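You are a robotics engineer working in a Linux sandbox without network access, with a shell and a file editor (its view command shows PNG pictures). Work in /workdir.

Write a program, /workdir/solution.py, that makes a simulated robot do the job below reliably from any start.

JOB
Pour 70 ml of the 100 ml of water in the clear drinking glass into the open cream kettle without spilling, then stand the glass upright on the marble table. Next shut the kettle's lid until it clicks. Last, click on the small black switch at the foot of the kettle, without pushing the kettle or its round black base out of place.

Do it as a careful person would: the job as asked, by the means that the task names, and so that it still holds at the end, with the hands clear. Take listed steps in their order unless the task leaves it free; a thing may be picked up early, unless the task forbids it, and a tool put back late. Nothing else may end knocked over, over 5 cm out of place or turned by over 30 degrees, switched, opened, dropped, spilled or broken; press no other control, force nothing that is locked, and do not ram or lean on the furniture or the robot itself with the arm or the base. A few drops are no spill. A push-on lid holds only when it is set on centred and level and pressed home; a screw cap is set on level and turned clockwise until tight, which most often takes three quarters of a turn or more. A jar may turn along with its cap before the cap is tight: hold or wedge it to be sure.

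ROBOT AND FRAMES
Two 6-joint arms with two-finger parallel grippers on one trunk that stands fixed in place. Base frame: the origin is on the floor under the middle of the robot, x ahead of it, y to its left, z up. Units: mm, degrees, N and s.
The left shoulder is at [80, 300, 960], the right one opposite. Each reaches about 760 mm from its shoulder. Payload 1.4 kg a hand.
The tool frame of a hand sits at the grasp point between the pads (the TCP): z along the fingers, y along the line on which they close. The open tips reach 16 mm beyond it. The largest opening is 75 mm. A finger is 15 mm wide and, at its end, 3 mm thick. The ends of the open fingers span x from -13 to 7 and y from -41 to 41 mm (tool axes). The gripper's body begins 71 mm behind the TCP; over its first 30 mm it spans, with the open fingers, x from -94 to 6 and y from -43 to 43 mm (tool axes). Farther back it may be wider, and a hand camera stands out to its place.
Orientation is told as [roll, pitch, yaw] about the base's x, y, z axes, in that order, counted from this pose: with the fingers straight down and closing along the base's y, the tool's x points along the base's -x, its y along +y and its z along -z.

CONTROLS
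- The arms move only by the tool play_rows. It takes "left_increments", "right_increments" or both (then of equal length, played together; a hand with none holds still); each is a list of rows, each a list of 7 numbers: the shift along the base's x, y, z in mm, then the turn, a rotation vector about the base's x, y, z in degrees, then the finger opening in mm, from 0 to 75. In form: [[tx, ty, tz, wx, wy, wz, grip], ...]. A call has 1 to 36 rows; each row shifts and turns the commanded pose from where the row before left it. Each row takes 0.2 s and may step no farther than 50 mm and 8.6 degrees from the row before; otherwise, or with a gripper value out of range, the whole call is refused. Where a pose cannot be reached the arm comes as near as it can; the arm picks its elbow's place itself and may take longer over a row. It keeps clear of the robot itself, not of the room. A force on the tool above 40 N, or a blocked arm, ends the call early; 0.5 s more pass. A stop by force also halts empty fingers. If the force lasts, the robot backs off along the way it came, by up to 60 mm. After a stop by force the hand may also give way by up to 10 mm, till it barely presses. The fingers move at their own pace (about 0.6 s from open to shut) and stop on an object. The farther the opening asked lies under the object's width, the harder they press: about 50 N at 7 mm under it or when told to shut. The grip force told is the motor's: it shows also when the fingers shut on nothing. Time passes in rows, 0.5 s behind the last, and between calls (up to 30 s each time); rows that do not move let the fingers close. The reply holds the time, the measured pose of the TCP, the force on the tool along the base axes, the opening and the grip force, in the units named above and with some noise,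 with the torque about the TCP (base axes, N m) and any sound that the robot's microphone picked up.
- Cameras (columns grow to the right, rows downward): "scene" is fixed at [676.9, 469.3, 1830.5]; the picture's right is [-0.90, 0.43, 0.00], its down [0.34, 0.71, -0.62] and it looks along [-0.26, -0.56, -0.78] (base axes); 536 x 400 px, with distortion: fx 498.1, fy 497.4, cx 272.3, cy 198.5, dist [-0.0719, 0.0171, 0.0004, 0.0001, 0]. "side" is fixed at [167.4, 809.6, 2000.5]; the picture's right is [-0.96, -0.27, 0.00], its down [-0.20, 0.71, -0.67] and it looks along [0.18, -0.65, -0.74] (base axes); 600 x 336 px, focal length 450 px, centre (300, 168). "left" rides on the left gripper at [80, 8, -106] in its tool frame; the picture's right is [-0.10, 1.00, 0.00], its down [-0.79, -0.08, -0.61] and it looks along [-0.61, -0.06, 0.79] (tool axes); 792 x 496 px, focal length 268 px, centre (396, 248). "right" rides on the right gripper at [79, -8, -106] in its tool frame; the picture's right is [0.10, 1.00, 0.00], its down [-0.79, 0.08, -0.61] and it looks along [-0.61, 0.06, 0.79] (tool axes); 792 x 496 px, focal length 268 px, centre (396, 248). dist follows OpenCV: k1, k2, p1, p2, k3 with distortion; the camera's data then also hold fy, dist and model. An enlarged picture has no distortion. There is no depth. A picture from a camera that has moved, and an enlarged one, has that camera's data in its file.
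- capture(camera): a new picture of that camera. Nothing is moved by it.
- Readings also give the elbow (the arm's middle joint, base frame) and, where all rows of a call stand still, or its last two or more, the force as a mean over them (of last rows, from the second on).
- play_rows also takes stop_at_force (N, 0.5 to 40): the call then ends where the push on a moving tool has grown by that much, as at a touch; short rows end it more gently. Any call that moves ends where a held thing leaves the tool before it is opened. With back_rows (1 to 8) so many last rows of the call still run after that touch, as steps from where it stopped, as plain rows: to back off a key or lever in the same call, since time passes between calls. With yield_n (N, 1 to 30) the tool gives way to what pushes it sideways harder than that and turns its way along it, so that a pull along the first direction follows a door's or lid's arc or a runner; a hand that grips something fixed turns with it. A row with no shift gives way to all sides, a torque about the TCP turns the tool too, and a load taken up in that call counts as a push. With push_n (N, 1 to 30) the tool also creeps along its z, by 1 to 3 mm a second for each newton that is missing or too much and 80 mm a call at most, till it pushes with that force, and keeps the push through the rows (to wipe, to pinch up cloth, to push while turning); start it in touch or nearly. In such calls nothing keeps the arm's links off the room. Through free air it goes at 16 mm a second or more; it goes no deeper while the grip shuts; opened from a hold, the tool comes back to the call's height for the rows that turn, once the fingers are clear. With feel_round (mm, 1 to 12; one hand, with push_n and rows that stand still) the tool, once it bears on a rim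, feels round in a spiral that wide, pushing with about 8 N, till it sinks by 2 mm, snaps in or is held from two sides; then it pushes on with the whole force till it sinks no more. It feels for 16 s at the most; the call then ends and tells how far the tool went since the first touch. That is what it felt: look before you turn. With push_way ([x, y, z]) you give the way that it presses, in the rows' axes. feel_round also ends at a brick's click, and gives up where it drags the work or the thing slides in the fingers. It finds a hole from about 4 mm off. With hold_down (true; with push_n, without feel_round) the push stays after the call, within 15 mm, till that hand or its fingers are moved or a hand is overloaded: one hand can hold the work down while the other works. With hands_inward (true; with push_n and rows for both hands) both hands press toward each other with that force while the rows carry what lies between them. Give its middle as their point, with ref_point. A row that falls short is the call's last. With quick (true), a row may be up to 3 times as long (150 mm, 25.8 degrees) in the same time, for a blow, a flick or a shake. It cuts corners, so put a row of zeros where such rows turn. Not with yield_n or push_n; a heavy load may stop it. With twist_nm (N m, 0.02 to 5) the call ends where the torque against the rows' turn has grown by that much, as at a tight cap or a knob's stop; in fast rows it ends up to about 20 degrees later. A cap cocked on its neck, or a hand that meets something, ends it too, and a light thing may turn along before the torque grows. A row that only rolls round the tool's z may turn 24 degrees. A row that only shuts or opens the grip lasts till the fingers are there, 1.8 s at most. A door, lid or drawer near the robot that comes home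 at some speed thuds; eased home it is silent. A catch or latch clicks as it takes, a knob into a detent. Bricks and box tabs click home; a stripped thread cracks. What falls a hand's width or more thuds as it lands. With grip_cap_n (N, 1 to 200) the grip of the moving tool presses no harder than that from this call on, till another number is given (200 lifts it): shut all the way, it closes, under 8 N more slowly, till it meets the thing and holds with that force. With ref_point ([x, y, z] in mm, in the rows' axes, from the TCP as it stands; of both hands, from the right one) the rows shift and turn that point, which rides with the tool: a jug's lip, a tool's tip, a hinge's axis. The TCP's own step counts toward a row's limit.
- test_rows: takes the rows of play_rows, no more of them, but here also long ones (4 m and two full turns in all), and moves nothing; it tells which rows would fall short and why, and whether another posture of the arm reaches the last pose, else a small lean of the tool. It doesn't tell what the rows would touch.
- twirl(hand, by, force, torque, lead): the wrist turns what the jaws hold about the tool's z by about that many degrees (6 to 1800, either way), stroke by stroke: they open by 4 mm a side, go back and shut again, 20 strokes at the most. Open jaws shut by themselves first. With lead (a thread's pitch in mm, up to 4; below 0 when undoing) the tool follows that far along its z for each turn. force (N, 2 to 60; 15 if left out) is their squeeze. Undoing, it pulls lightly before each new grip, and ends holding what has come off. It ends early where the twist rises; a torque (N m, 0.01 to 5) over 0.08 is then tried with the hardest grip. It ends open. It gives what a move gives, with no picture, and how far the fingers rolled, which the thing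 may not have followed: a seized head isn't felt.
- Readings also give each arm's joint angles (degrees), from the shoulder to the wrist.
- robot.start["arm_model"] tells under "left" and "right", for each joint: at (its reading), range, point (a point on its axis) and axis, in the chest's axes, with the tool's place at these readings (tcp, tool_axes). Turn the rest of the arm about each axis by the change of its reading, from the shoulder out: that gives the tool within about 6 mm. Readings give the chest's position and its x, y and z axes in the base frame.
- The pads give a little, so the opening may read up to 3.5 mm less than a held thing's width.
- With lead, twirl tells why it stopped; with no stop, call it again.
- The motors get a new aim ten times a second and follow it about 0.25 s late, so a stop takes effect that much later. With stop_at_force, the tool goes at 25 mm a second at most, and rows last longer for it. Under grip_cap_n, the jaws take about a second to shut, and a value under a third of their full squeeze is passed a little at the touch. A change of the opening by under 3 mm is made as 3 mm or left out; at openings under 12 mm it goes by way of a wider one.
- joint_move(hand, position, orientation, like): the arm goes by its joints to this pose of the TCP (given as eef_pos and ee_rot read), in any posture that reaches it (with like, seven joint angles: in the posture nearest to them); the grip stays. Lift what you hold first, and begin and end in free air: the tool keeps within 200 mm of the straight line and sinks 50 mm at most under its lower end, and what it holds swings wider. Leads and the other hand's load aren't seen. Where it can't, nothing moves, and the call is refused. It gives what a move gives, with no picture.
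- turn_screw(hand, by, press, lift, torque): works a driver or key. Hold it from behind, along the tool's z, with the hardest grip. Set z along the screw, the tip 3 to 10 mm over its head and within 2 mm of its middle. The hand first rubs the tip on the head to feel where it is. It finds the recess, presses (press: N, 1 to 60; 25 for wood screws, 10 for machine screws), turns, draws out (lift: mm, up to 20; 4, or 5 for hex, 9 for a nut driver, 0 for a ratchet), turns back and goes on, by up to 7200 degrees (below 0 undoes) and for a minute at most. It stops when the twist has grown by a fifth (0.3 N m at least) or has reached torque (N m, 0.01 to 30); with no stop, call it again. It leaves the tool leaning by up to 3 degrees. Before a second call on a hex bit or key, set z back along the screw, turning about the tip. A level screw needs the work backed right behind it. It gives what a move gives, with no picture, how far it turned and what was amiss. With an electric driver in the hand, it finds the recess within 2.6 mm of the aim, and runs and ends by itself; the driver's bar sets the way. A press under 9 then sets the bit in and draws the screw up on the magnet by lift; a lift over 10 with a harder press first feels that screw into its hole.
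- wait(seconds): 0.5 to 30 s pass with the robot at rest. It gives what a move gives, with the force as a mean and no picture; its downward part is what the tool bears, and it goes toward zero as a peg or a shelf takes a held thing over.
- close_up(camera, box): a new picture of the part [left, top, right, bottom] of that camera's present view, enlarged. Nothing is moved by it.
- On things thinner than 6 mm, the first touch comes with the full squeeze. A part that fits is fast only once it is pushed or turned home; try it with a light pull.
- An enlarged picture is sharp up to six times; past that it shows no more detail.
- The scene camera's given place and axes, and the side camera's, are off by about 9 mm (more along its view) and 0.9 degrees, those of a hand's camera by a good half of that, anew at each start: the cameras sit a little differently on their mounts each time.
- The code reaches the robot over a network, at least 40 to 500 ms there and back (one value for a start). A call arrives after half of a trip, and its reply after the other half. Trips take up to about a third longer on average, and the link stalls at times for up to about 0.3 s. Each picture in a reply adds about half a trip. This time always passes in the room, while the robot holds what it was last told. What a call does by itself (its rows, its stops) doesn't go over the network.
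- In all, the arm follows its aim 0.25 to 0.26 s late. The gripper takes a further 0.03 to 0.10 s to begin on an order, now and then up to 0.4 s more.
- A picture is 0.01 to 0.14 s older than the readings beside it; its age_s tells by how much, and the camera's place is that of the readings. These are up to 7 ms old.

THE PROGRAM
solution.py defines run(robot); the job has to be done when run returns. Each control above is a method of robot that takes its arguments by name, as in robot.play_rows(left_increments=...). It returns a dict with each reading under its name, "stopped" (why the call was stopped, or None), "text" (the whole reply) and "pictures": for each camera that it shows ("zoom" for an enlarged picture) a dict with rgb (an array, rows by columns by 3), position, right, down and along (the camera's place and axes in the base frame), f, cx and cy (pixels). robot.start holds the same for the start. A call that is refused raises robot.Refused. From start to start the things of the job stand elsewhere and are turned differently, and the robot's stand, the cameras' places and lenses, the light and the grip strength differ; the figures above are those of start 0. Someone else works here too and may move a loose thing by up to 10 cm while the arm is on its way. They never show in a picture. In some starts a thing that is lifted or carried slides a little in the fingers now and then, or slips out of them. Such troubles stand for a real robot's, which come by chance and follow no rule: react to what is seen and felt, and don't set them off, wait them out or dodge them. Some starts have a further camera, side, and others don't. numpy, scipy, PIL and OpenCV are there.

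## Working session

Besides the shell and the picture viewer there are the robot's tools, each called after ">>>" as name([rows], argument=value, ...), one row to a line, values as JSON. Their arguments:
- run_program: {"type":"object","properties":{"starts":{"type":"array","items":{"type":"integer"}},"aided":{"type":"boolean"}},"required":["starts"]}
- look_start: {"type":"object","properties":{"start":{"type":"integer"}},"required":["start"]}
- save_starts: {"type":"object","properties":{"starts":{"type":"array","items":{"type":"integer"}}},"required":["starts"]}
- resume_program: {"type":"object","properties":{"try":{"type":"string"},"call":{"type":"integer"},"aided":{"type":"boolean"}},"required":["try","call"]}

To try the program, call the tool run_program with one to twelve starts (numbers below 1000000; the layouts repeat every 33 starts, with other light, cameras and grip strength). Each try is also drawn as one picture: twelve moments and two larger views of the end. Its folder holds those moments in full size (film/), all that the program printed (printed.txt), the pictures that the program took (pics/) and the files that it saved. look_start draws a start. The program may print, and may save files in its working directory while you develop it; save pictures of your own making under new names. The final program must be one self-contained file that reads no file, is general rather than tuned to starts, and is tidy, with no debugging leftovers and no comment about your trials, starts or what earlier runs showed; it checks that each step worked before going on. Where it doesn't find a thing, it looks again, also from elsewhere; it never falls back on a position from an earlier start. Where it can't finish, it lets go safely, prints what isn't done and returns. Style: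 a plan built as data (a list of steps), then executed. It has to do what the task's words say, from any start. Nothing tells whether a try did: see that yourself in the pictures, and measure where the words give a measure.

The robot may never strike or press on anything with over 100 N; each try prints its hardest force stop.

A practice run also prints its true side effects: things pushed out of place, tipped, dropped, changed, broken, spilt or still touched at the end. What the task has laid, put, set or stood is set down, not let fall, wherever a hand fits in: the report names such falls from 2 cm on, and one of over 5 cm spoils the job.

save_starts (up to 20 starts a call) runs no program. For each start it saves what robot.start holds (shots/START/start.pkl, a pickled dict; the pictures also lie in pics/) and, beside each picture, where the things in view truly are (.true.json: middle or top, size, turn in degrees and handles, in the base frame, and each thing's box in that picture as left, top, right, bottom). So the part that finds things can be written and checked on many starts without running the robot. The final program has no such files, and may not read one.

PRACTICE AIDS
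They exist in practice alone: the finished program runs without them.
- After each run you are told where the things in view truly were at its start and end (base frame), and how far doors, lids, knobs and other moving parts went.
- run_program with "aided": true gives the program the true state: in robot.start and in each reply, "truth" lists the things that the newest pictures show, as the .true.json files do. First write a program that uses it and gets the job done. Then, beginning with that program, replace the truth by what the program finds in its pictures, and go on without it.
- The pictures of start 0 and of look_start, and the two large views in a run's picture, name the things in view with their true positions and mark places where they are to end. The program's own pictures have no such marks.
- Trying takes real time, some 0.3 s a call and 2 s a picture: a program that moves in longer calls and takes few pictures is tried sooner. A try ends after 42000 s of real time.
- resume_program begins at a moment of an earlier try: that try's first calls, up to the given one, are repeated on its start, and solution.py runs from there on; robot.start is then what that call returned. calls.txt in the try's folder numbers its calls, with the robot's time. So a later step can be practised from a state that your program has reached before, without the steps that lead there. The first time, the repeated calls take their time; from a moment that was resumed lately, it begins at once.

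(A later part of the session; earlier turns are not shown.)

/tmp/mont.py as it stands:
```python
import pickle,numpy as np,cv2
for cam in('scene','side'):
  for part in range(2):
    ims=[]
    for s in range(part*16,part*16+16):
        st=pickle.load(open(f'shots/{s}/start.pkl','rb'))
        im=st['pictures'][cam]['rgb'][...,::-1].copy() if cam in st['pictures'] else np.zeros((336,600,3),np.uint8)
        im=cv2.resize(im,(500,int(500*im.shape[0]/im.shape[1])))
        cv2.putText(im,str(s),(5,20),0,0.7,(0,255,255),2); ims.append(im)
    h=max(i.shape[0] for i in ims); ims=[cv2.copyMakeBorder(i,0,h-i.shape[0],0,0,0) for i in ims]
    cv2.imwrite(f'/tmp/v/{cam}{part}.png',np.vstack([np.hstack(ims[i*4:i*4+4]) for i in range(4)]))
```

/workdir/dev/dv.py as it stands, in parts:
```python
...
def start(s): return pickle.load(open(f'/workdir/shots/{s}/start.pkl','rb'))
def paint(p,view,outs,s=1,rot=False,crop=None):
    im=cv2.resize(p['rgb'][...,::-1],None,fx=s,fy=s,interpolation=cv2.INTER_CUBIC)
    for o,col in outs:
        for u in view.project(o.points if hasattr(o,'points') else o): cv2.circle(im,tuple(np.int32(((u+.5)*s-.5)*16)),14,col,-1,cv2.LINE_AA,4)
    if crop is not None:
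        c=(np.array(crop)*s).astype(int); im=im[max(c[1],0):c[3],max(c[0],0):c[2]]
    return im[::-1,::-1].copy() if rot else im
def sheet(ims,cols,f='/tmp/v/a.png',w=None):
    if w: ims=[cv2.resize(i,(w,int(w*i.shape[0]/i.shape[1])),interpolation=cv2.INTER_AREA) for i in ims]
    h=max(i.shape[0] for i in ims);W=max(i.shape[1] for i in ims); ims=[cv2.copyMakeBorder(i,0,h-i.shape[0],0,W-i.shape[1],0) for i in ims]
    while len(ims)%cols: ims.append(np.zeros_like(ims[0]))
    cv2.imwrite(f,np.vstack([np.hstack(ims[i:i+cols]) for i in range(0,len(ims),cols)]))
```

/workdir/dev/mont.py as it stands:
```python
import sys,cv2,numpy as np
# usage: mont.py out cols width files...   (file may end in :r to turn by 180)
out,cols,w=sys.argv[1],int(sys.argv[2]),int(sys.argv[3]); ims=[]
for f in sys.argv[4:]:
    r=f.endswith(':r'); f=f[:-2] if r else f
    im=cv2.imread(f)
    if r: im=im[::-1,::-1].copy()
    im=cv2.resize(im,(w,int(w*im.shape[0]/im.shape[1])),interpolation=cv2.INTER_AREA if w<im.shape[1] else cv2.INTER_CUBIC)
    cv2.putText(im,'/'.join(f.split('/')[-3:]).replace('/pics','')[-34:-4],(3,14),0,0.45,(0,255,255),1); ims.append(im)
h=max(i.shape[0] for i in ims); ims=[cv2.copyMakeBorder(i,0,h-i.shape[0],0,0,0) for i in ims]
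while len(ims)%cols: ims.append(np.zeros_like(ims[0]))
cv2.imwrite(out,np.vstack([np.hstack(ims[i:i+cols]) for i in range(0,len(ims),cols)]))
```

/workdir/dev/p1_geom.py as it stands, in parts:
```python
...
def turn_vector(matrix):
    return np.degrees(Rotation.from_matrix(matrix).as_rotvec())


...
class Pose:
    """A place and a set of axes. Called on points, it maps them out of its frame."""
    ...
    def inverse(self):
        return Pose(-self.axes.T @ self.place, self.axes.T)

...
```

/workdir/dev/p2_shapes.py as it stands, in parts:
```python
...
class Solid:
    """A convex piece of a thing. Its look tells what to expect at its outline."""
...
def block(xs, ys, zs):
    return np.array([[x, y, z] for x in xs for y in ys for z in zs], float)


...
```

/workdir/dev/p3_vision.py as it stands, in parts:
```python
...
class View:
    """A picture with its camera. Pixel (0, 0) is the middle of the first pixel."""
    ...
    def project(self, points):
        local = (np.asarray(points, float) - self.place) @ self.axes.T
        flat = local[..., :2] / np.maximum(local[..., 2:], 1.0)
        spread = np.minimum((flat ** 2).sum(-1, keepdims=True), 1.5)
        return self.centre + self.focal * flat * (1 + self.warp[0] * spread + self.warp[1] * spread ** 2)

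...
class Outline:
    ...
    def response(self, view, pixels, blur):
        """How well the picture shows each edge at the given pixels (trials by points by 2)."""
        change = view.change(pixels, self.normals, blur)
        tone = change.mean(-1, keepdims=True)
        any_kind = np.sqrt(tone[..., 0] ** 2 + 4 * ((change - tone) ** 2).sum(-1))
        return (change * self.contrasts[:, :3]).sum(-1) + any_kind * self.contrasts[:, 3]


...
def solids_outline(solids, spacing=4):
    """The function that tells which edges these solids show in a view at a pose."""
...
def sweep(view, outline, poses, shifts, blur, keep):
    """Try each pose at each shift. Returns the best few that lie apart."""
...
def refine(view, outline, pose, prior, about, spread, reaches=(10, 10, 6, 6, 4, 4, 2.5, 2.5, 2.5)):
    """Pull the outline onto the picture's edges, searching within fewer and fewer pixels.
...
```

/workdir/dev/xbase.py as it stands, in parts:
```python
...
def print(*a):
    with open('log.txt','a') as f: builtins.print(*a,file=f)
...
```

>>> run_program(starts=[6,7,2,28,41,55], aided=true)

```text
start 6: the program crashed; ended at 0 s after 3 calls; force stops 0; side effects: none; picture: runs/010_start6/film.png
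truly, at the start (base frame, mm): table glass middle [623.0, 162.0, 905.0], turned 180.0 degrees; kettle middle [680.0, -13.0, 974.0], turned -90.0 degrees; marble table top [950.0, 250.0, 860.0], turned 90.0 degrees; kettle lid middle [681.0, -35.0, 1132.0], turned to 82.0 degrees (shut 0.0, open 82.0); kettle switch middle [583.0, -37.0, 898.0], turned to 0.0 degrees (shut 0.0, open 14.0); kettle base middle [680.0, 18.0, 871.0], turned -90.0 degrees; toaster browning dial middle [562.0, -380.0, 898.0], turned to 100.0 degrees (shut 0.0, open 250.0); sandwich press switch middle [599.0, 260.0, 888.0], turned to -7.0 degrees (shut -7.0, open 7.0); toaster lever middle [671.0, -350.0, 986.0], slid to -0.0 (shut 0.0, open 76.0); toaster middle [702.0, -350.0, 955.0], turned -90.0 degrees; sandwich press plate middle [713.0, 370.0, 953.0], turned to -0.0 degrees (shut 0.0, open 100.0); sandwich press middle [736.0, 370.0, 894.0], turned -90.0 degrees
truly, at the end (base frame, mm): table glass middle [623.0, 162.0, 905.0], turned 180.0 degrees; kettle middle [680.0, -13.0, 974.0], turned -90.0 degrees; marble table top [950.0, 250.0, 860.0], turned 90.0 degrees; kettle lid middle [681.0, -35.0, 1132.0], turned to 82.0 degrees (shut 0.0, open 82.0); kettle switch middle [583.0, -37.0, 898.0], turned to 0.0 degrees (shut 0.0, open 14.0); kettle base middle [680.0, 18.0, 871.0], turned -90.0 degrees; toaster browning dial middle [562.0, -380.0, 898.0], turned to 100.0 degrees (shut 0.0, open 250.0); sandwich press switch middle [599.0, 260.0, 888.0], turned to -7.0 degrees (shut -7.0, open 7.0); toaster lever middle [671.0, -350.0, 986.0], slid to -0.0 (shut 0.0, open 76.0); toaster middle [702.0, -350.0, 955.0], turned -90.0 degrees; sandwich press plate middle [713.0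, 370.0, 953.0], turned to -0.0 degrees (shut 0.0, open 100.0); sandwich press middle [736.0, 370.0, 894.0], turned -90.0 degrees
truly, parts that move: kettle lid turns from 0 (shut) to 82 (open) degrees: 82 at the start, 82 to 82 on the way, 82 at the end; kettle switch turns from 0 (shut) to 14 (open) degrees: 0 at the start, 0 to 0 on the way, 0 at the end; toaster browning dial turns from 0 (shut) to 250 (open) degrees: 100 at the start, 100 to 100 on the way, 100 at the end; sandwich press switch turns from -7 (shut) to 7 (open) degrees: -7 at the start, -7 to -7 on the way, -7 at the end; toaster lever slides from 0 (shut) to 76 (open) mm: -0 at the start, -0 to -0 on the way, -0 at the end; sandwich press plate turns from 0 (shut) to 100 (open) degrees: -0 at the start, -0 to -0 on the way, -0 at the end
Traceback (most recent call last):
  File "solution.py", line 78, in run
    x.go(h,[x.cur[h][0][0]-20,280,990],tool(0,65))
    ~~~~^^^^^^^^^^^^^^^^^^^^^^^^^^^^^^^^^^^^^^^^^^
  File "solution.py", line 42, in go
    return s.path(h,[(p0+d*i/n,rv(o*i/n)@Q) for i in range(1,n+1)],grip,**kw)
           ~~~~~~^^^^^^^^^^^^^^^^^^^^^^^^^^^^^^^^^^^^^^^^^^^^^^^^^^^^^^^^^^^^
  File "solution.py", line 32, in path
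    r=s.note(s.r.play_rows(**{h+'_increments':[[float(v) for v in x] for x in rows[i:i+36]]},**kw))
             ~~~~~~~~~~~~~^^^^^^^^^^^^^^^^^^^^^^^^^^^^^^^^^^^^^^^^^^^^^^^^^^^^^^^^^^^^^^^^^^^^^^^^
Refused: 75.1 is not a number from 0 to 75

start 7: the program ran to its end; ended at 50 s after 40 calls; force stops 0; side effects: none; picture: runs/010_start7/film.png
truly, at the start (base frame, mm): table glass middle [464.0, 55.0, 905.0], turned -14.0 degrees; kettle middle [580.0, -113.0, 974.0], turned -90.0 degrees; marble table top [850.0, 150.0, 860.0], turned 90.0 degrees; kettle lid middle [581.0, -135.0, 1132.0], turned to 82.0 degrees (shut 0.0, open 82.0); kettle switch middle [483.0, -137.0, 898.0], turned to 0.0 degrees (shut 0.0, open 14.0); kettle base middle [580.0, -82.0, 871.0], turned -90.0 degrees; toaster cancel button middle [465.0, -420.0, 898.0], slid to -0.0 (shut 0.0, open 2.0); toaster browning dial middle [462.0, -480.0, 898.0], turned to 100.0 degrees (shut 0.0, open 250.0); toaster lever middle [571.0, -450.0, 986.0], slid to -0.0 (shut 0.0, open 76.0); toaster middle [602.0, -450.0, 955.0], turned -90.0 degrees; sandwich press plate middle [613.0, 270.0, 953.0], turned to -0.0 degrees (shut 0.0, open 100.0); sandwich press middle [636.0, 270.0, 894.0], turned -90.0 degrees; toaster cord middle [827.0, -349.0, 873.0]
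truly, at the end (base frame, mm): table glass middle [464.0, 55.0, 905.0], turned -14.0 degrees; kettle middle [580.0, -113.0, 974.0], turned -90.0 degrees; marble table top [850.0, 150.0, 860.0], turned 90.0 degrees; kettle lid middle [581.0, -85.0, 1075.0], turned to -0.0 degrees (shut 0.0, open 82.0); kettle switch middle [484.0, -137.0, 889.0], turned to 14.0 degrees (shut 0.0, open 14.0); kettle base middle [580.0, -82.0, 871.0], turned -90.0 degrees; sandwich press switch middle [499.0, 160.0, 888.0], turned to -7.0 degrees (shut -7.0, open 7.0); sandwich press plate middle [613.0, 270.0, 953.0], turned to -0.0 degrees (shut 0.0, open 100.0); toaster lever middle [571.0, -450.0, 986.0], slid to -0.0 (shut 0.0, open 76.0); toaster middle [602.0, -450.0, 955.0], turned -90.0 degrees; sandwich press middle [636.0, 270.0, 894.0], turned -90.0 degrees; kettle base cord middle [802.0, 10.0, 872.0]; toaster cord middle [827.0, -349.0, 873.0]; toaster plug middle [850.0, -310.0, 903.0], turned 90.0 degrees
truly, parts that move: kettle lid turns from 0 (shut) to 82 (open) degrees: 82 at the start, -0 to 82 on the way, -0 at the end; kettle switch turns from 0 (shut) to 14 (open) degrees: 0 at the start, 0 to 14 on the way, 14 at the end; toaster cancel button slides from 0 (shut) to 2 (open) mm: -0 at the start, -0 to -0 on the way, -0 at the end; toaster browning dial turns from 0 (shut) to 250 (open) degrees: 100 at the start, 100 to 100 on the way, 100 at the end; toaster lever slides from 0 (shut) to 76 (open) mm: -0 at the start, -0 to -0 on the way, -0 at the end; sandwich press plate turns from 0 (shut) to 100 (open) degrees: -0 at the start, -0 to -0 on the way, -0 at the end; sandwich press switch turns from -7 (shut) to 7 (open) degrees: -7 at the start, -7 to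 -7 on the way, -7 at the end

start 2: the program crashed; ended at 1 s after 3 calls; force stops 0; side effects: none; picture: runs/010_start2/film.png
truly, at the start (base frame, mm): table glass middle [627.0, 120.0, 905.0], turned -104.0 degrees; kettle middle [630.0, -63.0, 974.0], turned -90.0 degrees; marble table top [900.0, 200.0, 860.0], turned 90.0 degrees; kettle lid middle [631.0, -85.0, 1132.0], turned to 82.0 degrees (shut 0.0, open 82.0); kettle switch middle [533.0, -87.0, 898.0], turned to 0.0 degrees (shut 0.0, open 14.0); kettle base middle [630.0, -32.0, 871.0], turned -90.0 degrees; toaster browning dial middle [512.0, -430.0, 898.0], turned to 100.0 degrees (shut 0.0, open 250.0); toaster lever middle [621.0, -400.0, 986.0], slid to -0.0 (shut 0.0, open 76.0); toaster middle [652.0, -400.0, 955.0], turned -90.0 degrees; sandwich press plate middle [663.0, 320.0, 953.0], turned to -0.0 degrees (shut 0.0, open 100.0); sandwich press middle [686.0, 320.0, 894.0], turned -90.0 degrees
truly, at the end (base frame, mm): table glass middle [627.0, 120.0, 905.0], turned -104.0 degrees; kettle middle [630.0, -63.0, 974.0], turned -90.0 degrees; marble table top [900.0, 200.0, 860.0], turned 90.0 degrees; kettle lid middle [631.0, -85.0, 1132.0], turned to 82.0 degrees (shut 0.0, open 82.0); kettle switch middle [533.0, -87.0, 898.0], turned to 0.0 degrees (shut 0.0, open 14.0); kettle base middle [630.0, -32.0, 871.0], turned -90.0 degrees; toaster browning dial middle [512.0, -430.0, 898.0], turned to 100.0 degrees (shut 0.0, open 250.0); toaster lever middle [621.0, -400.0, 986.0], slid to -0.0 (shut 0.0, open 76.0); toaster middle [652.0, -400.0, 955.0], turned -90.0 degrees; sandwich press plate middle [663.0, 320.0, 953.0], turned to -0.0 degrees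 (shut 0.0, open 100.0); sandwich press middle [686.0, 320.0, 894.0], turned -90.0 degrees
truly, parts that move: kettle lid turns from 0 (shut) to 82 (open) degrees: 82 at the start, 82 to 82 on the way, 82 at the end; kettle switch turns from 0 (shut) to 14 (open) degrees: 0 at the start, 0 to 0 on the way, 0 at the end; toaster browning dial turns from 0 (shut) to 250 (open) degrees: 100 at the start, 100 to 100 on the way, 100 at the end; toaster lever slides from 0 (shut) to 76 (open) mm: -0 at the start, -0 to -0 on the way, -0 at the end; sandwich press plate turns from 0 (shut) to 100 (open) degrees: -0 at the start, -0 to -0 on the way, -0 at the end; toaster cancel button slides from 0 (shut) to 2 (open) mm: -0 at the start, -0 to -0 on the way, -0 at the end
Traceback (most recent call last):
  File "solution.py", line 78, in run
    x.go(h,[x.cur[h][0][0]-20,280,990],tool(0,65))
    ~~~~^^^^^^^^^^^^^^^^^^^^^^^^^^^^^^^^^^^^^^^^^^
  File "solution.py", line 42, in go
    return s.path(h,[(p0+d*i/n,rv(o*i/n)@Q) for i in range(1,n+1)],grip,**kw)
           ~~~~~~^^^^^^^^^^^^^^^^^^^^^^^^^^^^^^^^^^^^^^^^^^^^^^^^^^^^^^^^^^^^
  File "solution.py", line 32, in path
    r=s.note(s.r.play_rows(**{h+'_increments':[[float(v) for v in x] for x in rows[i:i+36]]},**kw))
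             ~~~~~~~~~~~~~^^^^^^^^^^^^^^^^^^^^^^^^^^^^^^^^^^^^^^^^^^^^^^^^^^^^^^^^^^^^^^^^^^^^^^^^
Refused: 75.1 is not a number from 0 to 75

start 28: the program crashed; ended at 1 s after 3 calls; force stops 0; side effects: none; picture: runs/010_start28/film.png
truly, at the start (base frame, mm): table glass middle [596.0, 125.0, 905.0], turned -87.0 degrees; kettle middle [630.0, -63.0, 974.0], turned -90.0 degrees; marble table top [900.0, 200.0, 860.0], turned 90.0 degrees; kettle lid middle [631.0, -85.0, 1132.0], turned to 82.0 degrees (shut 0.0, open 82.0); kettle switch middle [533.0, -87.0, 898.0], turned to 0.0 degrees (shut 0.0, open 14.0); kettle base middle [630.0, -32.0, 871.0], turned -90.0 degrees; toaster browning dial middle [512.0, -430.0, 898.0], turned to 100.0 degrees (shut 0.0, open 250.0); sandwich press switch middle [549.0, 210.0, 888.0], turned to -7.0 degrees (shut -7.0, open 7.0); toaster lever middle [621.0, -400.0, 986.0], slid to -0.0 (shut 0.0, open 76.0); toaster middle [652.0, -400.0, 955.0], turned -90.0 degrees; sandwich press plate middle [663.0, 320.0, 953.0], turned to -0.0 degrees (shut 0.0, open 100.0); sandwich press middle [686.0, 320.0, 894.0], turned -90.0 degrees
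truly, at the end (base frame, mm): table glass middle [596.0, 125.0, 905.0], turned -87.0 degrees; kettle middle [630.0, -63.0, 974.0], turned -90.0 degrees; marble table top [900.0, 200.0, 860.0], turned 90.0 degrees; kettle lid middle [631.0, -85.0, 1132.0], turned to 82.0 degrees (shut 0.0, open 82.0); kettle switch middle [533.0, -87.0, 898.0], turned to 0.0 degrees (shut 0.0, open 14.0); kettle base middle [630.0, -32.0, 871.0], turned -90.0 degrees; toaster browning dial middle [512.0, -430.0, 898.0], turned to 100.0 degrees (shut 0.0, open 250.0); sandwich press switch middle [549.0, 210.0, 888.0], turned to -7.0 degrees (shut -7.0, open 7.0); toaster lever middle [621.0, -400.0, 986.0], slid to -0.0 (shut 0.0, open 76.0); toaster middle [652.0, -400.0, 955.0], turned -90.0 degrees; sandwich press plate middle [663.0, 320.0, 953.0], turned to -0.0 degrees (shut 0.0, open 100.0); sandwich press middle [686.0, 320.0, 894.0], turned -90.0 degrees
truly, parts that move: kettle lid turns from 0 (shut) to 82 (open) degrees: 82 at the start, 82 to 82 on the way, 82 at the end; kettle switch turns from 0 (shut) to 14 (open) degrees: 0 at the start, 0 to 0 on the way, 0 at the end; toaster browning dial turns from 0 (shut) to 250 (open) degrees: 100 at the start, 100 to 100 on the way, 100 at the end; sandwich press switch turns from -7 (shut) to 7 (open) degrees: -7 at the start, -7 to -7 on the way, -7 at the end; toaster lever slides from 0 (shut) to 76 (open) mm: -0 at the start, -0 to -0 on the way, -0 at the end; sandwich press plate turns from 0 (shut) to 100 (open) degrees: -0 at the start, -0 to -0 on the way, -0 at the end
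Traceback (most recent call last):
  File "solution.py", line 78, in run
    x.go(h,[x.cur[h][0][0]-20,280,990],tool(0,65))
    ~~~~^^^^^^^^^^^^^^^^^^^^^^^^^^^^^^^^^^^^^^^^^^
  File "solution.py", line 42, in go
    return s.path(h,[(p0+d*i/n,rv(o*i/n)@Q) for i in range(1,n+1)],grip,**kw)
           ~~~~~~^^^^^^^^^^^^^^^^^^^^^^^^^^^^^^^^^^^^^^^^^^^^^^^^^^^^^^^^^^^^
  File "solution.py", line 32, in path
    r=s.note(s.r.play_rows(**{h+'_increments':[[float(v) for v in x] for x in rows[i:i+36]]},**kw))
             ~~~~~~~~~~~~~^^^^^^^^^^^^^^^^^^^^^^^^^^^^^^^^^^^^^^^^^^^^^^^^^^^^^^^^^^^^^^^^^^^^^^^^
Refused: 75.1 is not a number from 0 to 75

start 41: the program ran to its end; ended at 51 s after 40 calls; force stops 0; side effects: none; picture: runs/010_start41/film.png
truly, at the start (base frame, mm): table glass middle [553.0, 161.0, 905.0], turned -168.0 degrees; kettle middle [680.0, -63.0, 974.0], turned -90.0 degrees; marble table top [950.0, 200.0, 860.0], turned 90.0 degrees; kettle lid middle [681.0, -85.0, 1132.0], turned to 82.0 degrees (shut 0.0, open 82.0); kettle switch middle [583.0, -87.0, 898.0], turned to 0.0 degrees (shut 0.0, open 14.0); kettle base middle [680.0, -32.0, 871.0], turned -90.0 degrees; toaster lever middle [671.0, -400.0, 986.0], slid to -0.0 (shut 0.0, open 76.0); sandwich press plate middle [713.0, 320.0, 953.0], turned to -0.0 degrees (shut 0.0, open 100.0); toaster middle [702.0, -400.0, 955.0], turned -90.0 degrees; sandwich press middle [736.0, 320.0, 894.0], turned -90.0 degrees
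truly, at the end (base frame, mm): table glass middle [553.0, 161.0, 905.0], turned -168.0 degrees; kettle middle [680.0, -63.0, 974.0], turned -90.0 degrees; marble table top [950.0, 200.0, 860.0], turned 90.0 degrees; kettle lid middle [681.0, -35.0, 1075.0], turned to -0.0 degrees (shut 0.0, open 82.0); kettle switch middle [584.0, -87.0, 889.0], turned to 14.0 degrees (shut 0.0, open 14.0); kettle base middle [680.0, -32.0, 871.0], turned -90.0 degrees; sandwich press switch middle [599.0, 210.0, 888.0], turned to -7.0 degrees (shut -7.0, open 7.0); toaster lever middle [671.0, -400.0, 986.0], slid to -0.0 (shut 0.0, open 76.0); toaster middle [702.0, -400.0, 955.0], turned -90.0 degrees; sandwich press plate middle [713.0, 320.0, 953.0], turned to -0.0 degrees (shut 0.0, open 100.0); sandwich press middle [736.0, 320.0, 894.0], turned -90.0 degrees; kettle base cord middle [902.0, 60.0, 872.0]; toaster cord middle [927.0, -299.0, 873.0]; toaster plug middle [950.0, -260.0, 903.0], turned 90.0 degrees
truly, parts that move: kettle lid turns from 0 (shut) to 82 (open) degrees: 82 at the start, -0 to 82 on the way, -0 at the end; kettle switch turns from 0 (shut) to 14 (open) degrees: 0 at the start, 0 to 14 on the way, 14 at the end; toaster lever slides from 0 (shut) to 76 (open) mm: -0 at the start, -0 to -0 on the way, -0 at the end; sandwich press plate turns from 0 (shut) to 100 (open) degrees: -0 at the start, -0 to -0 on the way, -0 at the end; toaster cancel button slides from 0 (shut) to 2 (open) mm: -0 at the start, -0 to -0 on the way, -0 at the end; sandwich press switch turns from -7 (shut) to 7 (open) degrees: -7 at the start, -7 to -7 on the way, -7 at the end

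start 55: the program ran to its end; ended at 52 s after 42 calls; force stops 0; side effects: none; picture: runs/010_start55/film.png
truly, at the start (base frame, mm): table glass middle [513.0, 172.0, 905.0], turned 101.0 degrees; kettle middle [580.0, -13.0, 974.0], turned -90.0 degrees; marble table top [850.0, 250.0, 860.0], turned 90.0 degrees; kettle lid middle [581.0, -35.0, 1132.0], turned to 82.0 degrees (shut 0.0, open 82.0); kettle switch middle [483.0, -37.0, 898.0], turned to 0.0 degrees (shut 0.0, open 14.0); kettle base middle [580.0, 18.0, 871.0], turned -90.0 degrees; toaster browning dial middle [462.0, -380.0, 898.0], turned to 100.0 degrees (shut 0.0, open 250.0); sandwich press switch middle [499.0, 260.0, 888.0], turned to -7.0 degrees (shut -7.0, open 7.0); toaster lever middle [571.0, -350.0, 986.0], slid to -0.0 (shut 0.0, open 76.0); toaster middle [602.0, -350.0, 955.0], turned -90.0 degrees; sandwich press plate middle [613.0, 370.0, 953.0], turned to -0.0 degrees (shut 0.0, open 100.0); sandwich press middle [636.0, 370.0, 894.0], turned -90.0 degrees
truly, at the end (base frame, mm): table glass middle [513.0, 172.0, 905.0], turned 101.0 degrees; kettle middle [580.0, -13.0, 974.0], turned -90.0 degrees; marble table top [850.0, 250.0, 860.0], turned 90.0 degrees; kettle lid middle [580.0, 15.0, 1075.0], turned to -0.0 degrees (shut 0.0, open 82.0); kettle switch middle [483.0, -38.0, 898.0], turned to 0.0 degrees (shut 0.0, open 14.0); kettle base middle [580.0, 18.0, 871.0], turned -90.0 degrees; sandwich press switch middle [499.0, 260.0, 888.0], turned to -7.0 degrees (shut -7.0, open 7.0); sandwich press plate middle [613.0, 370.0, 953.0], turned to -0.0 degrees (shut 0.0, open 100.0); toaster lever middle [571.0, -350.0, 986.0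], slid to -0.0 (shut 0.0, open 76.0); toaster browning dial middle [462.0, -380.0, 898.0], turned to 100.0 degrees (shut 0.0, open 250.0); toaster middle [602.0, -350.0, 955.0], turned -90.0 degrees; sandwich press middle [636.0, 370.0, 894.0], turned -90.0 degrees; kettle base cord middle [802.0, 110.0, 872.0]; toaster cord middle [827.0, -249.0, 873.0]; toaster plug middle [850.0, -210.0, 903.0], turned 90.0 degrees
truly, parts that move: kettle lid turns from 0 (shut) to 82 (open) degrees: 82 at the start, -0 to 82 on the way, -0 at the end; kettle switch turns from 0 (shut) to 14 (open) degrees: 0 at the start, 0 to 0.4 on the way, 0 at the end; toaster browning dial turns from 0 (shut) to 250 (open) degrees: 100 at the start, 100 to 100 on the way, 100 at the end; sandwich press switch turns from -7 (shut) to 7 (open) degrees: -7 at the start, -7 to -7 on the way, -7 at the end; toaster lever slides from 0 (shut) to 76 (open) mm: -0 at the start, -0 to -0 on the way, -0 at the end; sandwich press plate turns from 0 (shut) to 100 (open) degrees: -0 at the start, -0 to -0 on the way, -0 at the end; toaster cancel button slides from 0 (shut) to 2 (open) mm: -0 at the start, -0 to -0 on the way, -0 at the end
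```

```bash
cd /workdir; for s in 7 41 55; do echo == $s; grep -A1 -B0 -E "want|lid" runs/010_start$s/log.txt | grep -E "want|lid" | cut -c1-150; grep -B1 want runs/010_start$s/log.txt | grep ^t | tail -1 | cut -c1-200; done; tail -12 runs/010_start55/log.txt | cut -c1-170; ls runs/010_start55/pics/*.png | xargs -n1 basename | tr '\n' ' '; P=runs/010_start55/pics; python3 dev/mont.py /tmp/v/a.png 3 530 $(ls $P/*.png | grep -v 000_ | sed -E 's/(left|right).png/\1.png:r/' | head -15)
```

```text
== 7
   lid 2.9 sw 0.0 [580.0, -113.0, 974.0] 0 -90.0 [580.0, -82.0, 871.0]
     want 3 pos [ 0.4  0.7 -4.9] [-0.1  0.3  0.2] [-0.04, 0.0, 0.01]
     want 6 pos [ 0.1  2.4 -7.1] [-0.   0.5  0.5] [0.01, -0.02, 0.05]
     want 9 pos [ 0.6  1.9 -9.5] [-0.4  1.   0.5] [0.03, -0.04, -0.07]
     want 12 pos [  0.1   2.  -15.1] [-0.7  1.8  0.4] [0.06, -0.19, 0.05]
   lid -0.0 sw 0.0 [580.0, -113.0, 974.0] 0 -90.0 [580.0, -82.0, 871.0]
   lid -0.0 sw 0.0 [580.0, -113.0, 974.0] 0 -90.0 [580.0, -82.0, 871.0]
   lid -0.0 sw 14.0 [580.0, -113.0, 974.0] 0 -90.0 [580.0, -82.0, 871.0]
t 29.5 right cmd [530.4 -74.2 959.1] err [ 39.8  21.  128.8] [ 10.8 -21.5   0.3] F [-1.5, -0.6, 11.2] [-2.19, -1.17, 11.27] open 0.0 44.6 None ['heard: click']
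== 41
   lid 2.9 sw 0.0 [680.0, -63.0, 974.0] 0 -90.0 [680.0, -32.0, 871.0]
     want 3 pos [-0.8  0.6 -2.4] [-0.1  0.5  0.1] [0.03, -0.06, 0.06]
     want 6 pos [-0.4  1.  -4.8] [-0.1  0.9  0.1] [0.07, -0.14, 0.05]
     want 9 pos [-0.8  1.4 -9.1] [-0.3  1.3 -0. ] [0.06, -0.18, -0.02]
     want 12 pos [ -0.7   0.5 -13.4] [-0.5  2.  -0.1] [0.08, -0.14, -0.04]
   lid -0.0 sw 0.0 [680.0, -63.0, 974.0] 0 -90.0 [680.0, -32.0, 871.0]
   lid -0.0 sw 0.0 [680.0, -63.0, 974.0] 0 -90.0 [680.0, -32.0, 871.0]
   lid -0.0 sw 14.0 [680.0, -63.0, 974.0] 0 -90.0 [680.0, -32.0, 871.0]
t 29.4 right cmd [632.1 -21.7 933.6] err [ 38.7  17.6 150.7] [ 11.4 -22.7  -0.3] F [-2.0, -0.2, 10.2] [-2.37, -1.24, 10.83] open 0.0 36.6 None ['heard: click']
== 55
   lid 2.9 sw 0.0 [580.0, -13.0, 974.0] 0 -90.0 [580.0, 18.0, 871.0]
     want 3 pos [-0.2 -0.3 -8.6] [-0.6  0.9  0. ] [-0.04, -0.01, 0.02]
     want 6 pos [ -1.1   0.3 -11.1] [-0.7  1.3  0.1] [0.07, -0.07, 0.01]
     want 9 pos [ -0.8  -0.2 -16.1] [-1.2  2.   0.1] [0.13, -0.13, 0.0]
   lid -0.0 sw 0.0 [580.0, -13.0, 974.0] 0 -90.0 [580.0, 18.0, 871.0]
   lid -0.0 sw 0.0 [580.0, -13.0, 974.0] 0 -90.0 [580.0, 18.0, 871.0]
   lid -0.0 sw 0.0 [580.0, -13.0, 974.0] 0 -90.0 [580.0, 18.0, 871.0]
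t 27.2 right cmd [546.9  28.4 983.2] err [ 23.   16.2 102.4] [ 10.3 -14.6   0.2] F [-2.8, -2.3, 7.3] [-3.81, -2.89, 7.08] open 0.0 38.9 None ['heard: click']
t 37.0 right cmd [474.7 -42.4 937. ] err [-3.8  0.3  0.3] [ 0.4 -0.1  0.1] F [-5.7, -1.7, -1.2] [-5.66, -2.61, -1.43] open 0.0 38.6 None []
t 38.2 right cmd [473.4 -45.4 933.6] err [-2.   1.   1.7] [ 0.6 -0.3  0.1] F [-3.8, -2.1, -1.1] [-3.53, -1.63, -1.02] open 0.0 38.6 None []
   servo left [1.9 0.6 1.4] [ 0.2 -0.1  0.1]
t 40.1 right cmd [473.4 -45.4 921.6] err [-0.6  2.3  6.6] [ 0.6 -0.4  0.1] F [-0.5, 1.1, 1.6] [0.18, 0.37, 2.32] open 0.0 38.6 None []
t 41.8 right cmd [473.4 -45.4 909.6] err [0.4 2.4 7.5] [ 0.7 -0.6  0.1] F [0.5, 0.9, 2.8] [0.27, 0.81, 2.36] open 0.0 38.4 None []
t 43.6 right cmd [473.4 -45.4 897.6] err [ 4.5  5.3 18.7] [ 1.7 -2.3  0.1] F [-1.3, 1.1, 5.3] [-1.28, -0.21, 5.65] open 0.0 38.7 None []
t 45.4 right cmd [473.4 -45.4 885.6] err [13.5 10.8 30.1] [ 3.2 -4.6  0.2] F [-0.8, -0.3, 5.8] [-1.02, -0.16, 5.34] open 0.0 39.0 None []
t 47.1 right cmd [473.4 -45.4 873.6] err [20.1 15.3 38.1] [ 4.4 -6.5  0.2] F [-0.1, 0.5, 6.2] [-0.12, 0.29, 6.87] open 0.0 38.2 None []
t 48.9 right cmd [473.4 -45.4 861.6] err [24.2 17.8 45.4] [ 5.1 -7.6  0.2] F [-0.2, 0.1, 7.1] [-0.18, 0.51, 7.63] open 0.0 38.6 None []
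t 50.6 right cmd [473.4 -45.4 911.6] err [8.3 8.2 5.5] [ 1.9 -2.6  0.3] F [-3.6, -1.6, -0.5] [0.43, 0.49, -1.24] open 0.0 38.6 None []
t 52.2 right cmd [429. -80. 972.] err [ 3.5  3.6 -0.9] [ 0.5 -0.2  0. ] F [3.1, 0.7, 1.0] [4.25, 2.15, 1.03] open 0.0 38.4 None []
   lid -0.0 sw 0.0 [580.0, -13.0, 974.0] 0 -90.0 [580.0, 18.0, 871.0]
000_left.png 000_right.png 000_scene.png 000_side.png 001_zoom.png 002_zoom.png 005_left.png 008_left.png 009_zoom.png 014_right.png 016_right.png 020_right.png 026_right.png 030_right.png 031_zoom.png 033_right.png 034_zoom.png 038_right.png 049_right.png 050_zoom.png 
```

View /tmp/v/a.png

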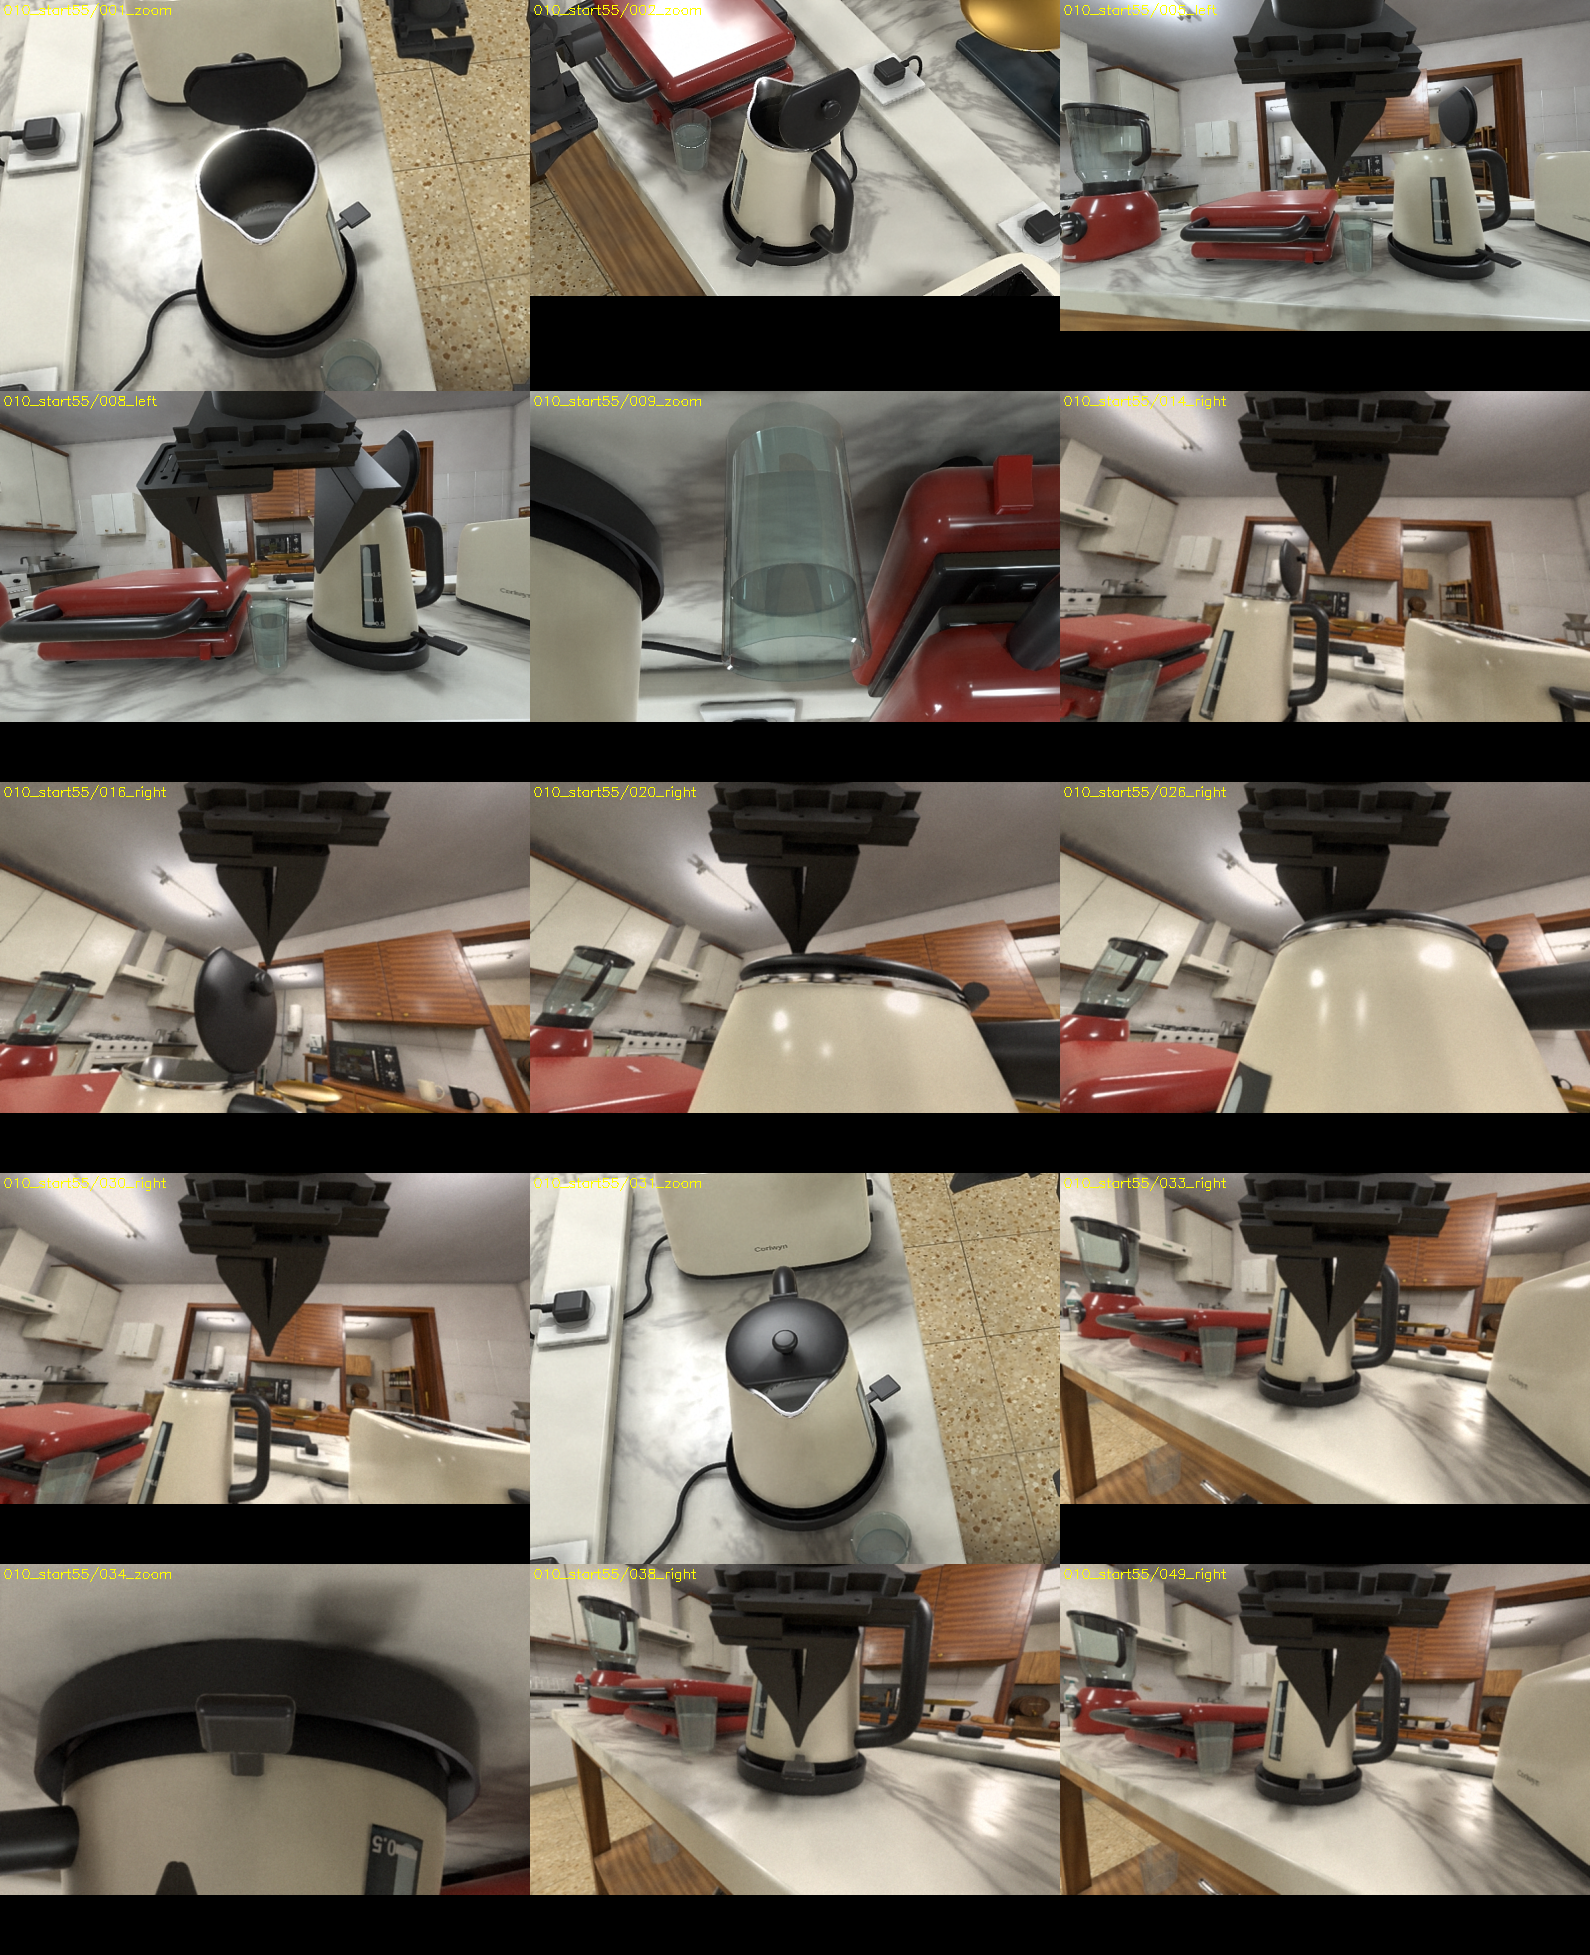

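```bash
cd /workdir/dev; nproc
cat > cal_h.py <<'EOF'
from dv import *
import sys
# mean finger silhouettes over all starts
for side in('left','right'):
    ims=[start(s)['pictures'][side]['rgb'] for s in range(40)]
    print(side,{(i.shape) for i in ims},[round(start(s)['pictures'][side]['f']) for s in range(12)])
    st=start(0); p=st['pictures'][side]; T=Pose(st[side+'_eef_pos'],Rotation.from_euler('xyz',st[side+'_ee_rot'],degrees=True).as_matrix()@FINGERS_DOWN)
    for s in range(4):
        st=start(s); p=st['pictures'][side]; T=Pose(st[side+'_eef_pos'],Rotation.from_euler('xyz',st[side+'_ee_rot'],degrees=True).as_matrix()@FINGERS_DOWN)
        print(T.inverse()(p['position']).round(2),(T.axes.T@p['along']*100),p['cx'],p['cy'],p.get('dist'))
sheet([start(s)['pictures'][h]['rgb'][::-1,::-1,::-1].copy() for s in(0,1) for h in('left','right')],2)
EOF
python3 cal_h.py
```

```text
2
left {(496, 792, 3)} [268, 268, 268, 268, 268, 268, 268, 268, 268, 268, 268, 268]
[  79.7    7.7 -105.9] [-61.1  -6.   78.9] 396.0 248.0 None
[  79.5    7.8 -106.2] [-60.9  -5.9  79.1] 396.0 248.0 None
[  79.5    7.8 -106.4] [-60.9  -6.   79.1] 396.0 248.0 None
[  79.8    7.7 -106.2] [-61.  -6.  79.] 396.0 248.0 None
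right {(496, 792, 3)} [268, 268, 268, 268, 268, 268, 268, 268, 268, 268, 268, 268]
[  80.7   -7.5 -106.8] [-61.    5.9  79. ] 396.0 248.0 None
[  80.6   -8.  -106.2] [-60.9   6.1  79.1] 396.0 248.0 None
[  80.8   -7.8 -106.7] [-60.8   5.9  79.1] 396.0 248.0 None
[  80.7   -7.4 -106.6] [-60.9   6.   79.1] 396.0 248.0 None
```

View /tmp/v/a.png

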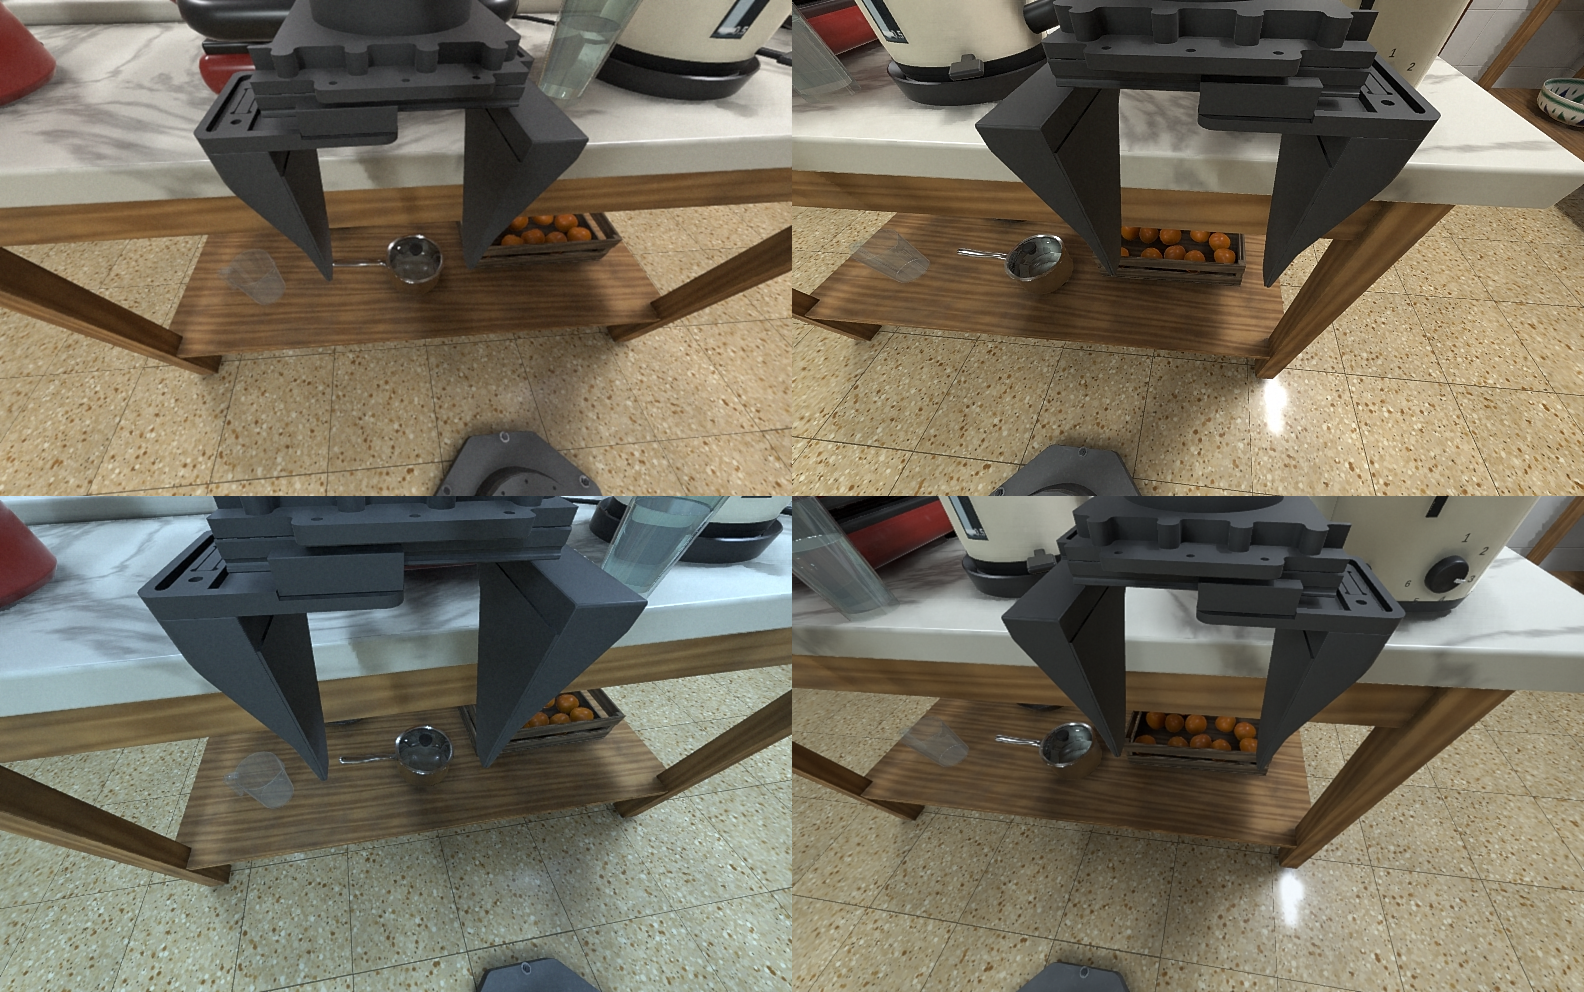

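```bash
cd /workdir/dev; cat >> dv.py <<'EOF'
def tool_of(st,side): return Pose(st[side+'_eef_pos'],Rotation.from_euler('xyz',st[side+'_ee_rot'],degrees=True).as_matrix()@FINGERS_DOWN)
def bundle(make,D,items,free,rounds=4,reach=3,sd=4):
    """items: [view,pose,prior,about,spread,key]; make(D,key)->outline fn. Gauss-Newton on shape parameters with poses marginalised."""
    D=dict(D); D0=dict(D)
    for it in range(rounds):
        n=len(free); H=np.eye(n)/sd**2; b=-np.array([D[k]-D0[k] for k in free])/sd**2; sc=[]; cache={}
        for item in items:
            v,pose,prior,about,spread,key=item
            if key not in cache: cache[key]=[make(D,key)]+[make({**D,k:D[k]+1.0},key) for k in free]
            outs=cache[key]; m=refine(v,outs[0],pose,prior,about,spread,(reach*2,reach*1.5,reach,reach)); item[1]=pose=m.pose; sc.append(m.score)
            e=outs[0](v,pose); px=v.project(e.points); off=np.linspace(-reach,reach,21)[:,None]
            r=np.maximum(e.response(v,px+off[...,None]*e.normals,.8),0); pk=r.max(0); o=(r/(pk+1e-6))**3*np.exp(-1.5*(off/reach)**2)+1e-6; o/=o.sum(0); miss=(o*off).sum(0)
            w=.5*np.tanh(pk)**2/((o*(off-miss)**2).sum(0)+.64)/(1+(miss/(.6*reach))**2)
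            from scipy.spatial import cKDTree
            S=[]
            for f in outs[1:]:
                e2=f(v,pose); p2=v.project(e2.points); d,j=cKDTree(np.c_[p2,e2.normals*12]).query(np.c_[px,e.normals*12])
                s=((p2[j]-px)*(e.normals+e2.normals[j])/2).sum(1); s[(d>9)|(abs(s)<.03)]=0; S.append(s)
            pull=np.stack([((v.project(e.points+.1*a)-px)*e.normals).sum(1)/.1 for a in np.eye(3)],1); mv=pose@prior.inverse(); pv=mv(about)
            J=np.c_[np.array(S).T,pull,np.cross(e.points-pv,pull)]; A=(J.T*w)@J; c=(J.T*w)@miss
            K=np.diag(1/np.r_[spread[:3],np.radians(spread[3:])]**2); A[n:,n:]+=K; c[n:]-=K@np.r_[pv-about,np.radians(turn_vector(mv.axes))]
            X=A[:n,n:]@np.linalg.inv(A[n:,n:]); H+=A[:n,:n]-X@A[n:,:n]; b+=c[:n]-X@c[n:]
        st=np.linalg.solve(H,b)
        for k,s in zip(free,st): D[k]=round(D[k]+float(np.clip(s,-3,3)),2)
        print('score %.3f min %.2f'%(np.mean(sc),min(sc)),flush=True)
    print({k:round(v,1) for k,v in D.items()}); return D
EOF
cat > cal_h.py <<'EOF'
from dv import *
D=dict(tx0=-8,tx1=5,tz=17,tt=3,cx=6,cy=21,cz=-63,uz=-57,uy=13,kx=6,ky=14,kz=-45,px=6,py=21,pz=-63,ky2=14,kz2=-63)
def fingers(D,side,h=37.5):
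    D=type('o',(),D); m=1 if side=='left' else -1
    tip=[[x,y,D.tz] for x in(D.tx0,D.tx1) for y in(0,D.tt)]; top=[[-88,0,D.uz],[-88,D.uy,D.uz]]
    a=np.array(tip+top+[[D.cx,0,D.cz],[D.cx,D.cy,D.cz]])
    b=np.array(tip+top+[[D.kx,0,D.kz],[D.kx,D.ky,D.kz],[-10,D.ky2,D.kz2],[-10,0,D.kz2]])
    c=block([-30,D.px],[-20,D.py],[D.pz-4,D.pz])
    return [Solid('dark',(a+[0,h,0])*[1,-m,1]),Solid('dark',(b+[0,h,0])*[1,m,1]),Solid('dark',(c+[0,h,0])*[1,m,1]),Solid('vague',block([-94,6],[-43,43],[-101,-62]))]
if __name__=='__main__':
  items=[]
  for s in range(20):
    for side in('left','right'):
        st=start(s); v=View(st['pictures'][side]); T=tool_of(st,side); out=solids_outline(fingers(D,side))
        sh=np.array([[a,b,c] for a in range(-12,13,3) for b in range(-12,13,3) for c in range(-15,16,3)])@v.axes
        sp=[6,6,6,.6,.6,.6]; m=max((refine(v,out,q,T,v.place,sp) for q in sweep(v,out,[T],sh,5,1)),key=lambda m:m.score)
        items.append([v,m.pose,T,v.place,sp,side])
  D=bundle(lambda D,k:solids_outline(fingers(D,k)),D,items,[k for k in D if k not in('uy',)],rounds=5,reach=4)
  E=np.array([np.r_[(i[2].inverse()@i[1]).inverse()(i[2].inverse()(i[3]))-i[2].inverse()(i[3]),turn_vector(i[2].axes.T@i[1].axes)] for i in items]); print(E.mean(0),E.std(0),abs(E).max(0))
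  sheet([paint(start(j//2)['pictures'][items[j][5]],items[j][0],[(solids_outline(fingers(D,items[j][5]))(items[j][0],items[j][1]),(0,255,0))],1.3,True,[110,180,690,496]) for j in(0,1,2,3,6,9)],2)
EOF
time python3 cal_h.py
```

```text
bash:  2798 Killed                     python3 cal_h.py

real	0m31.216s
user	0m5.329s
sys	0m12.906s
```

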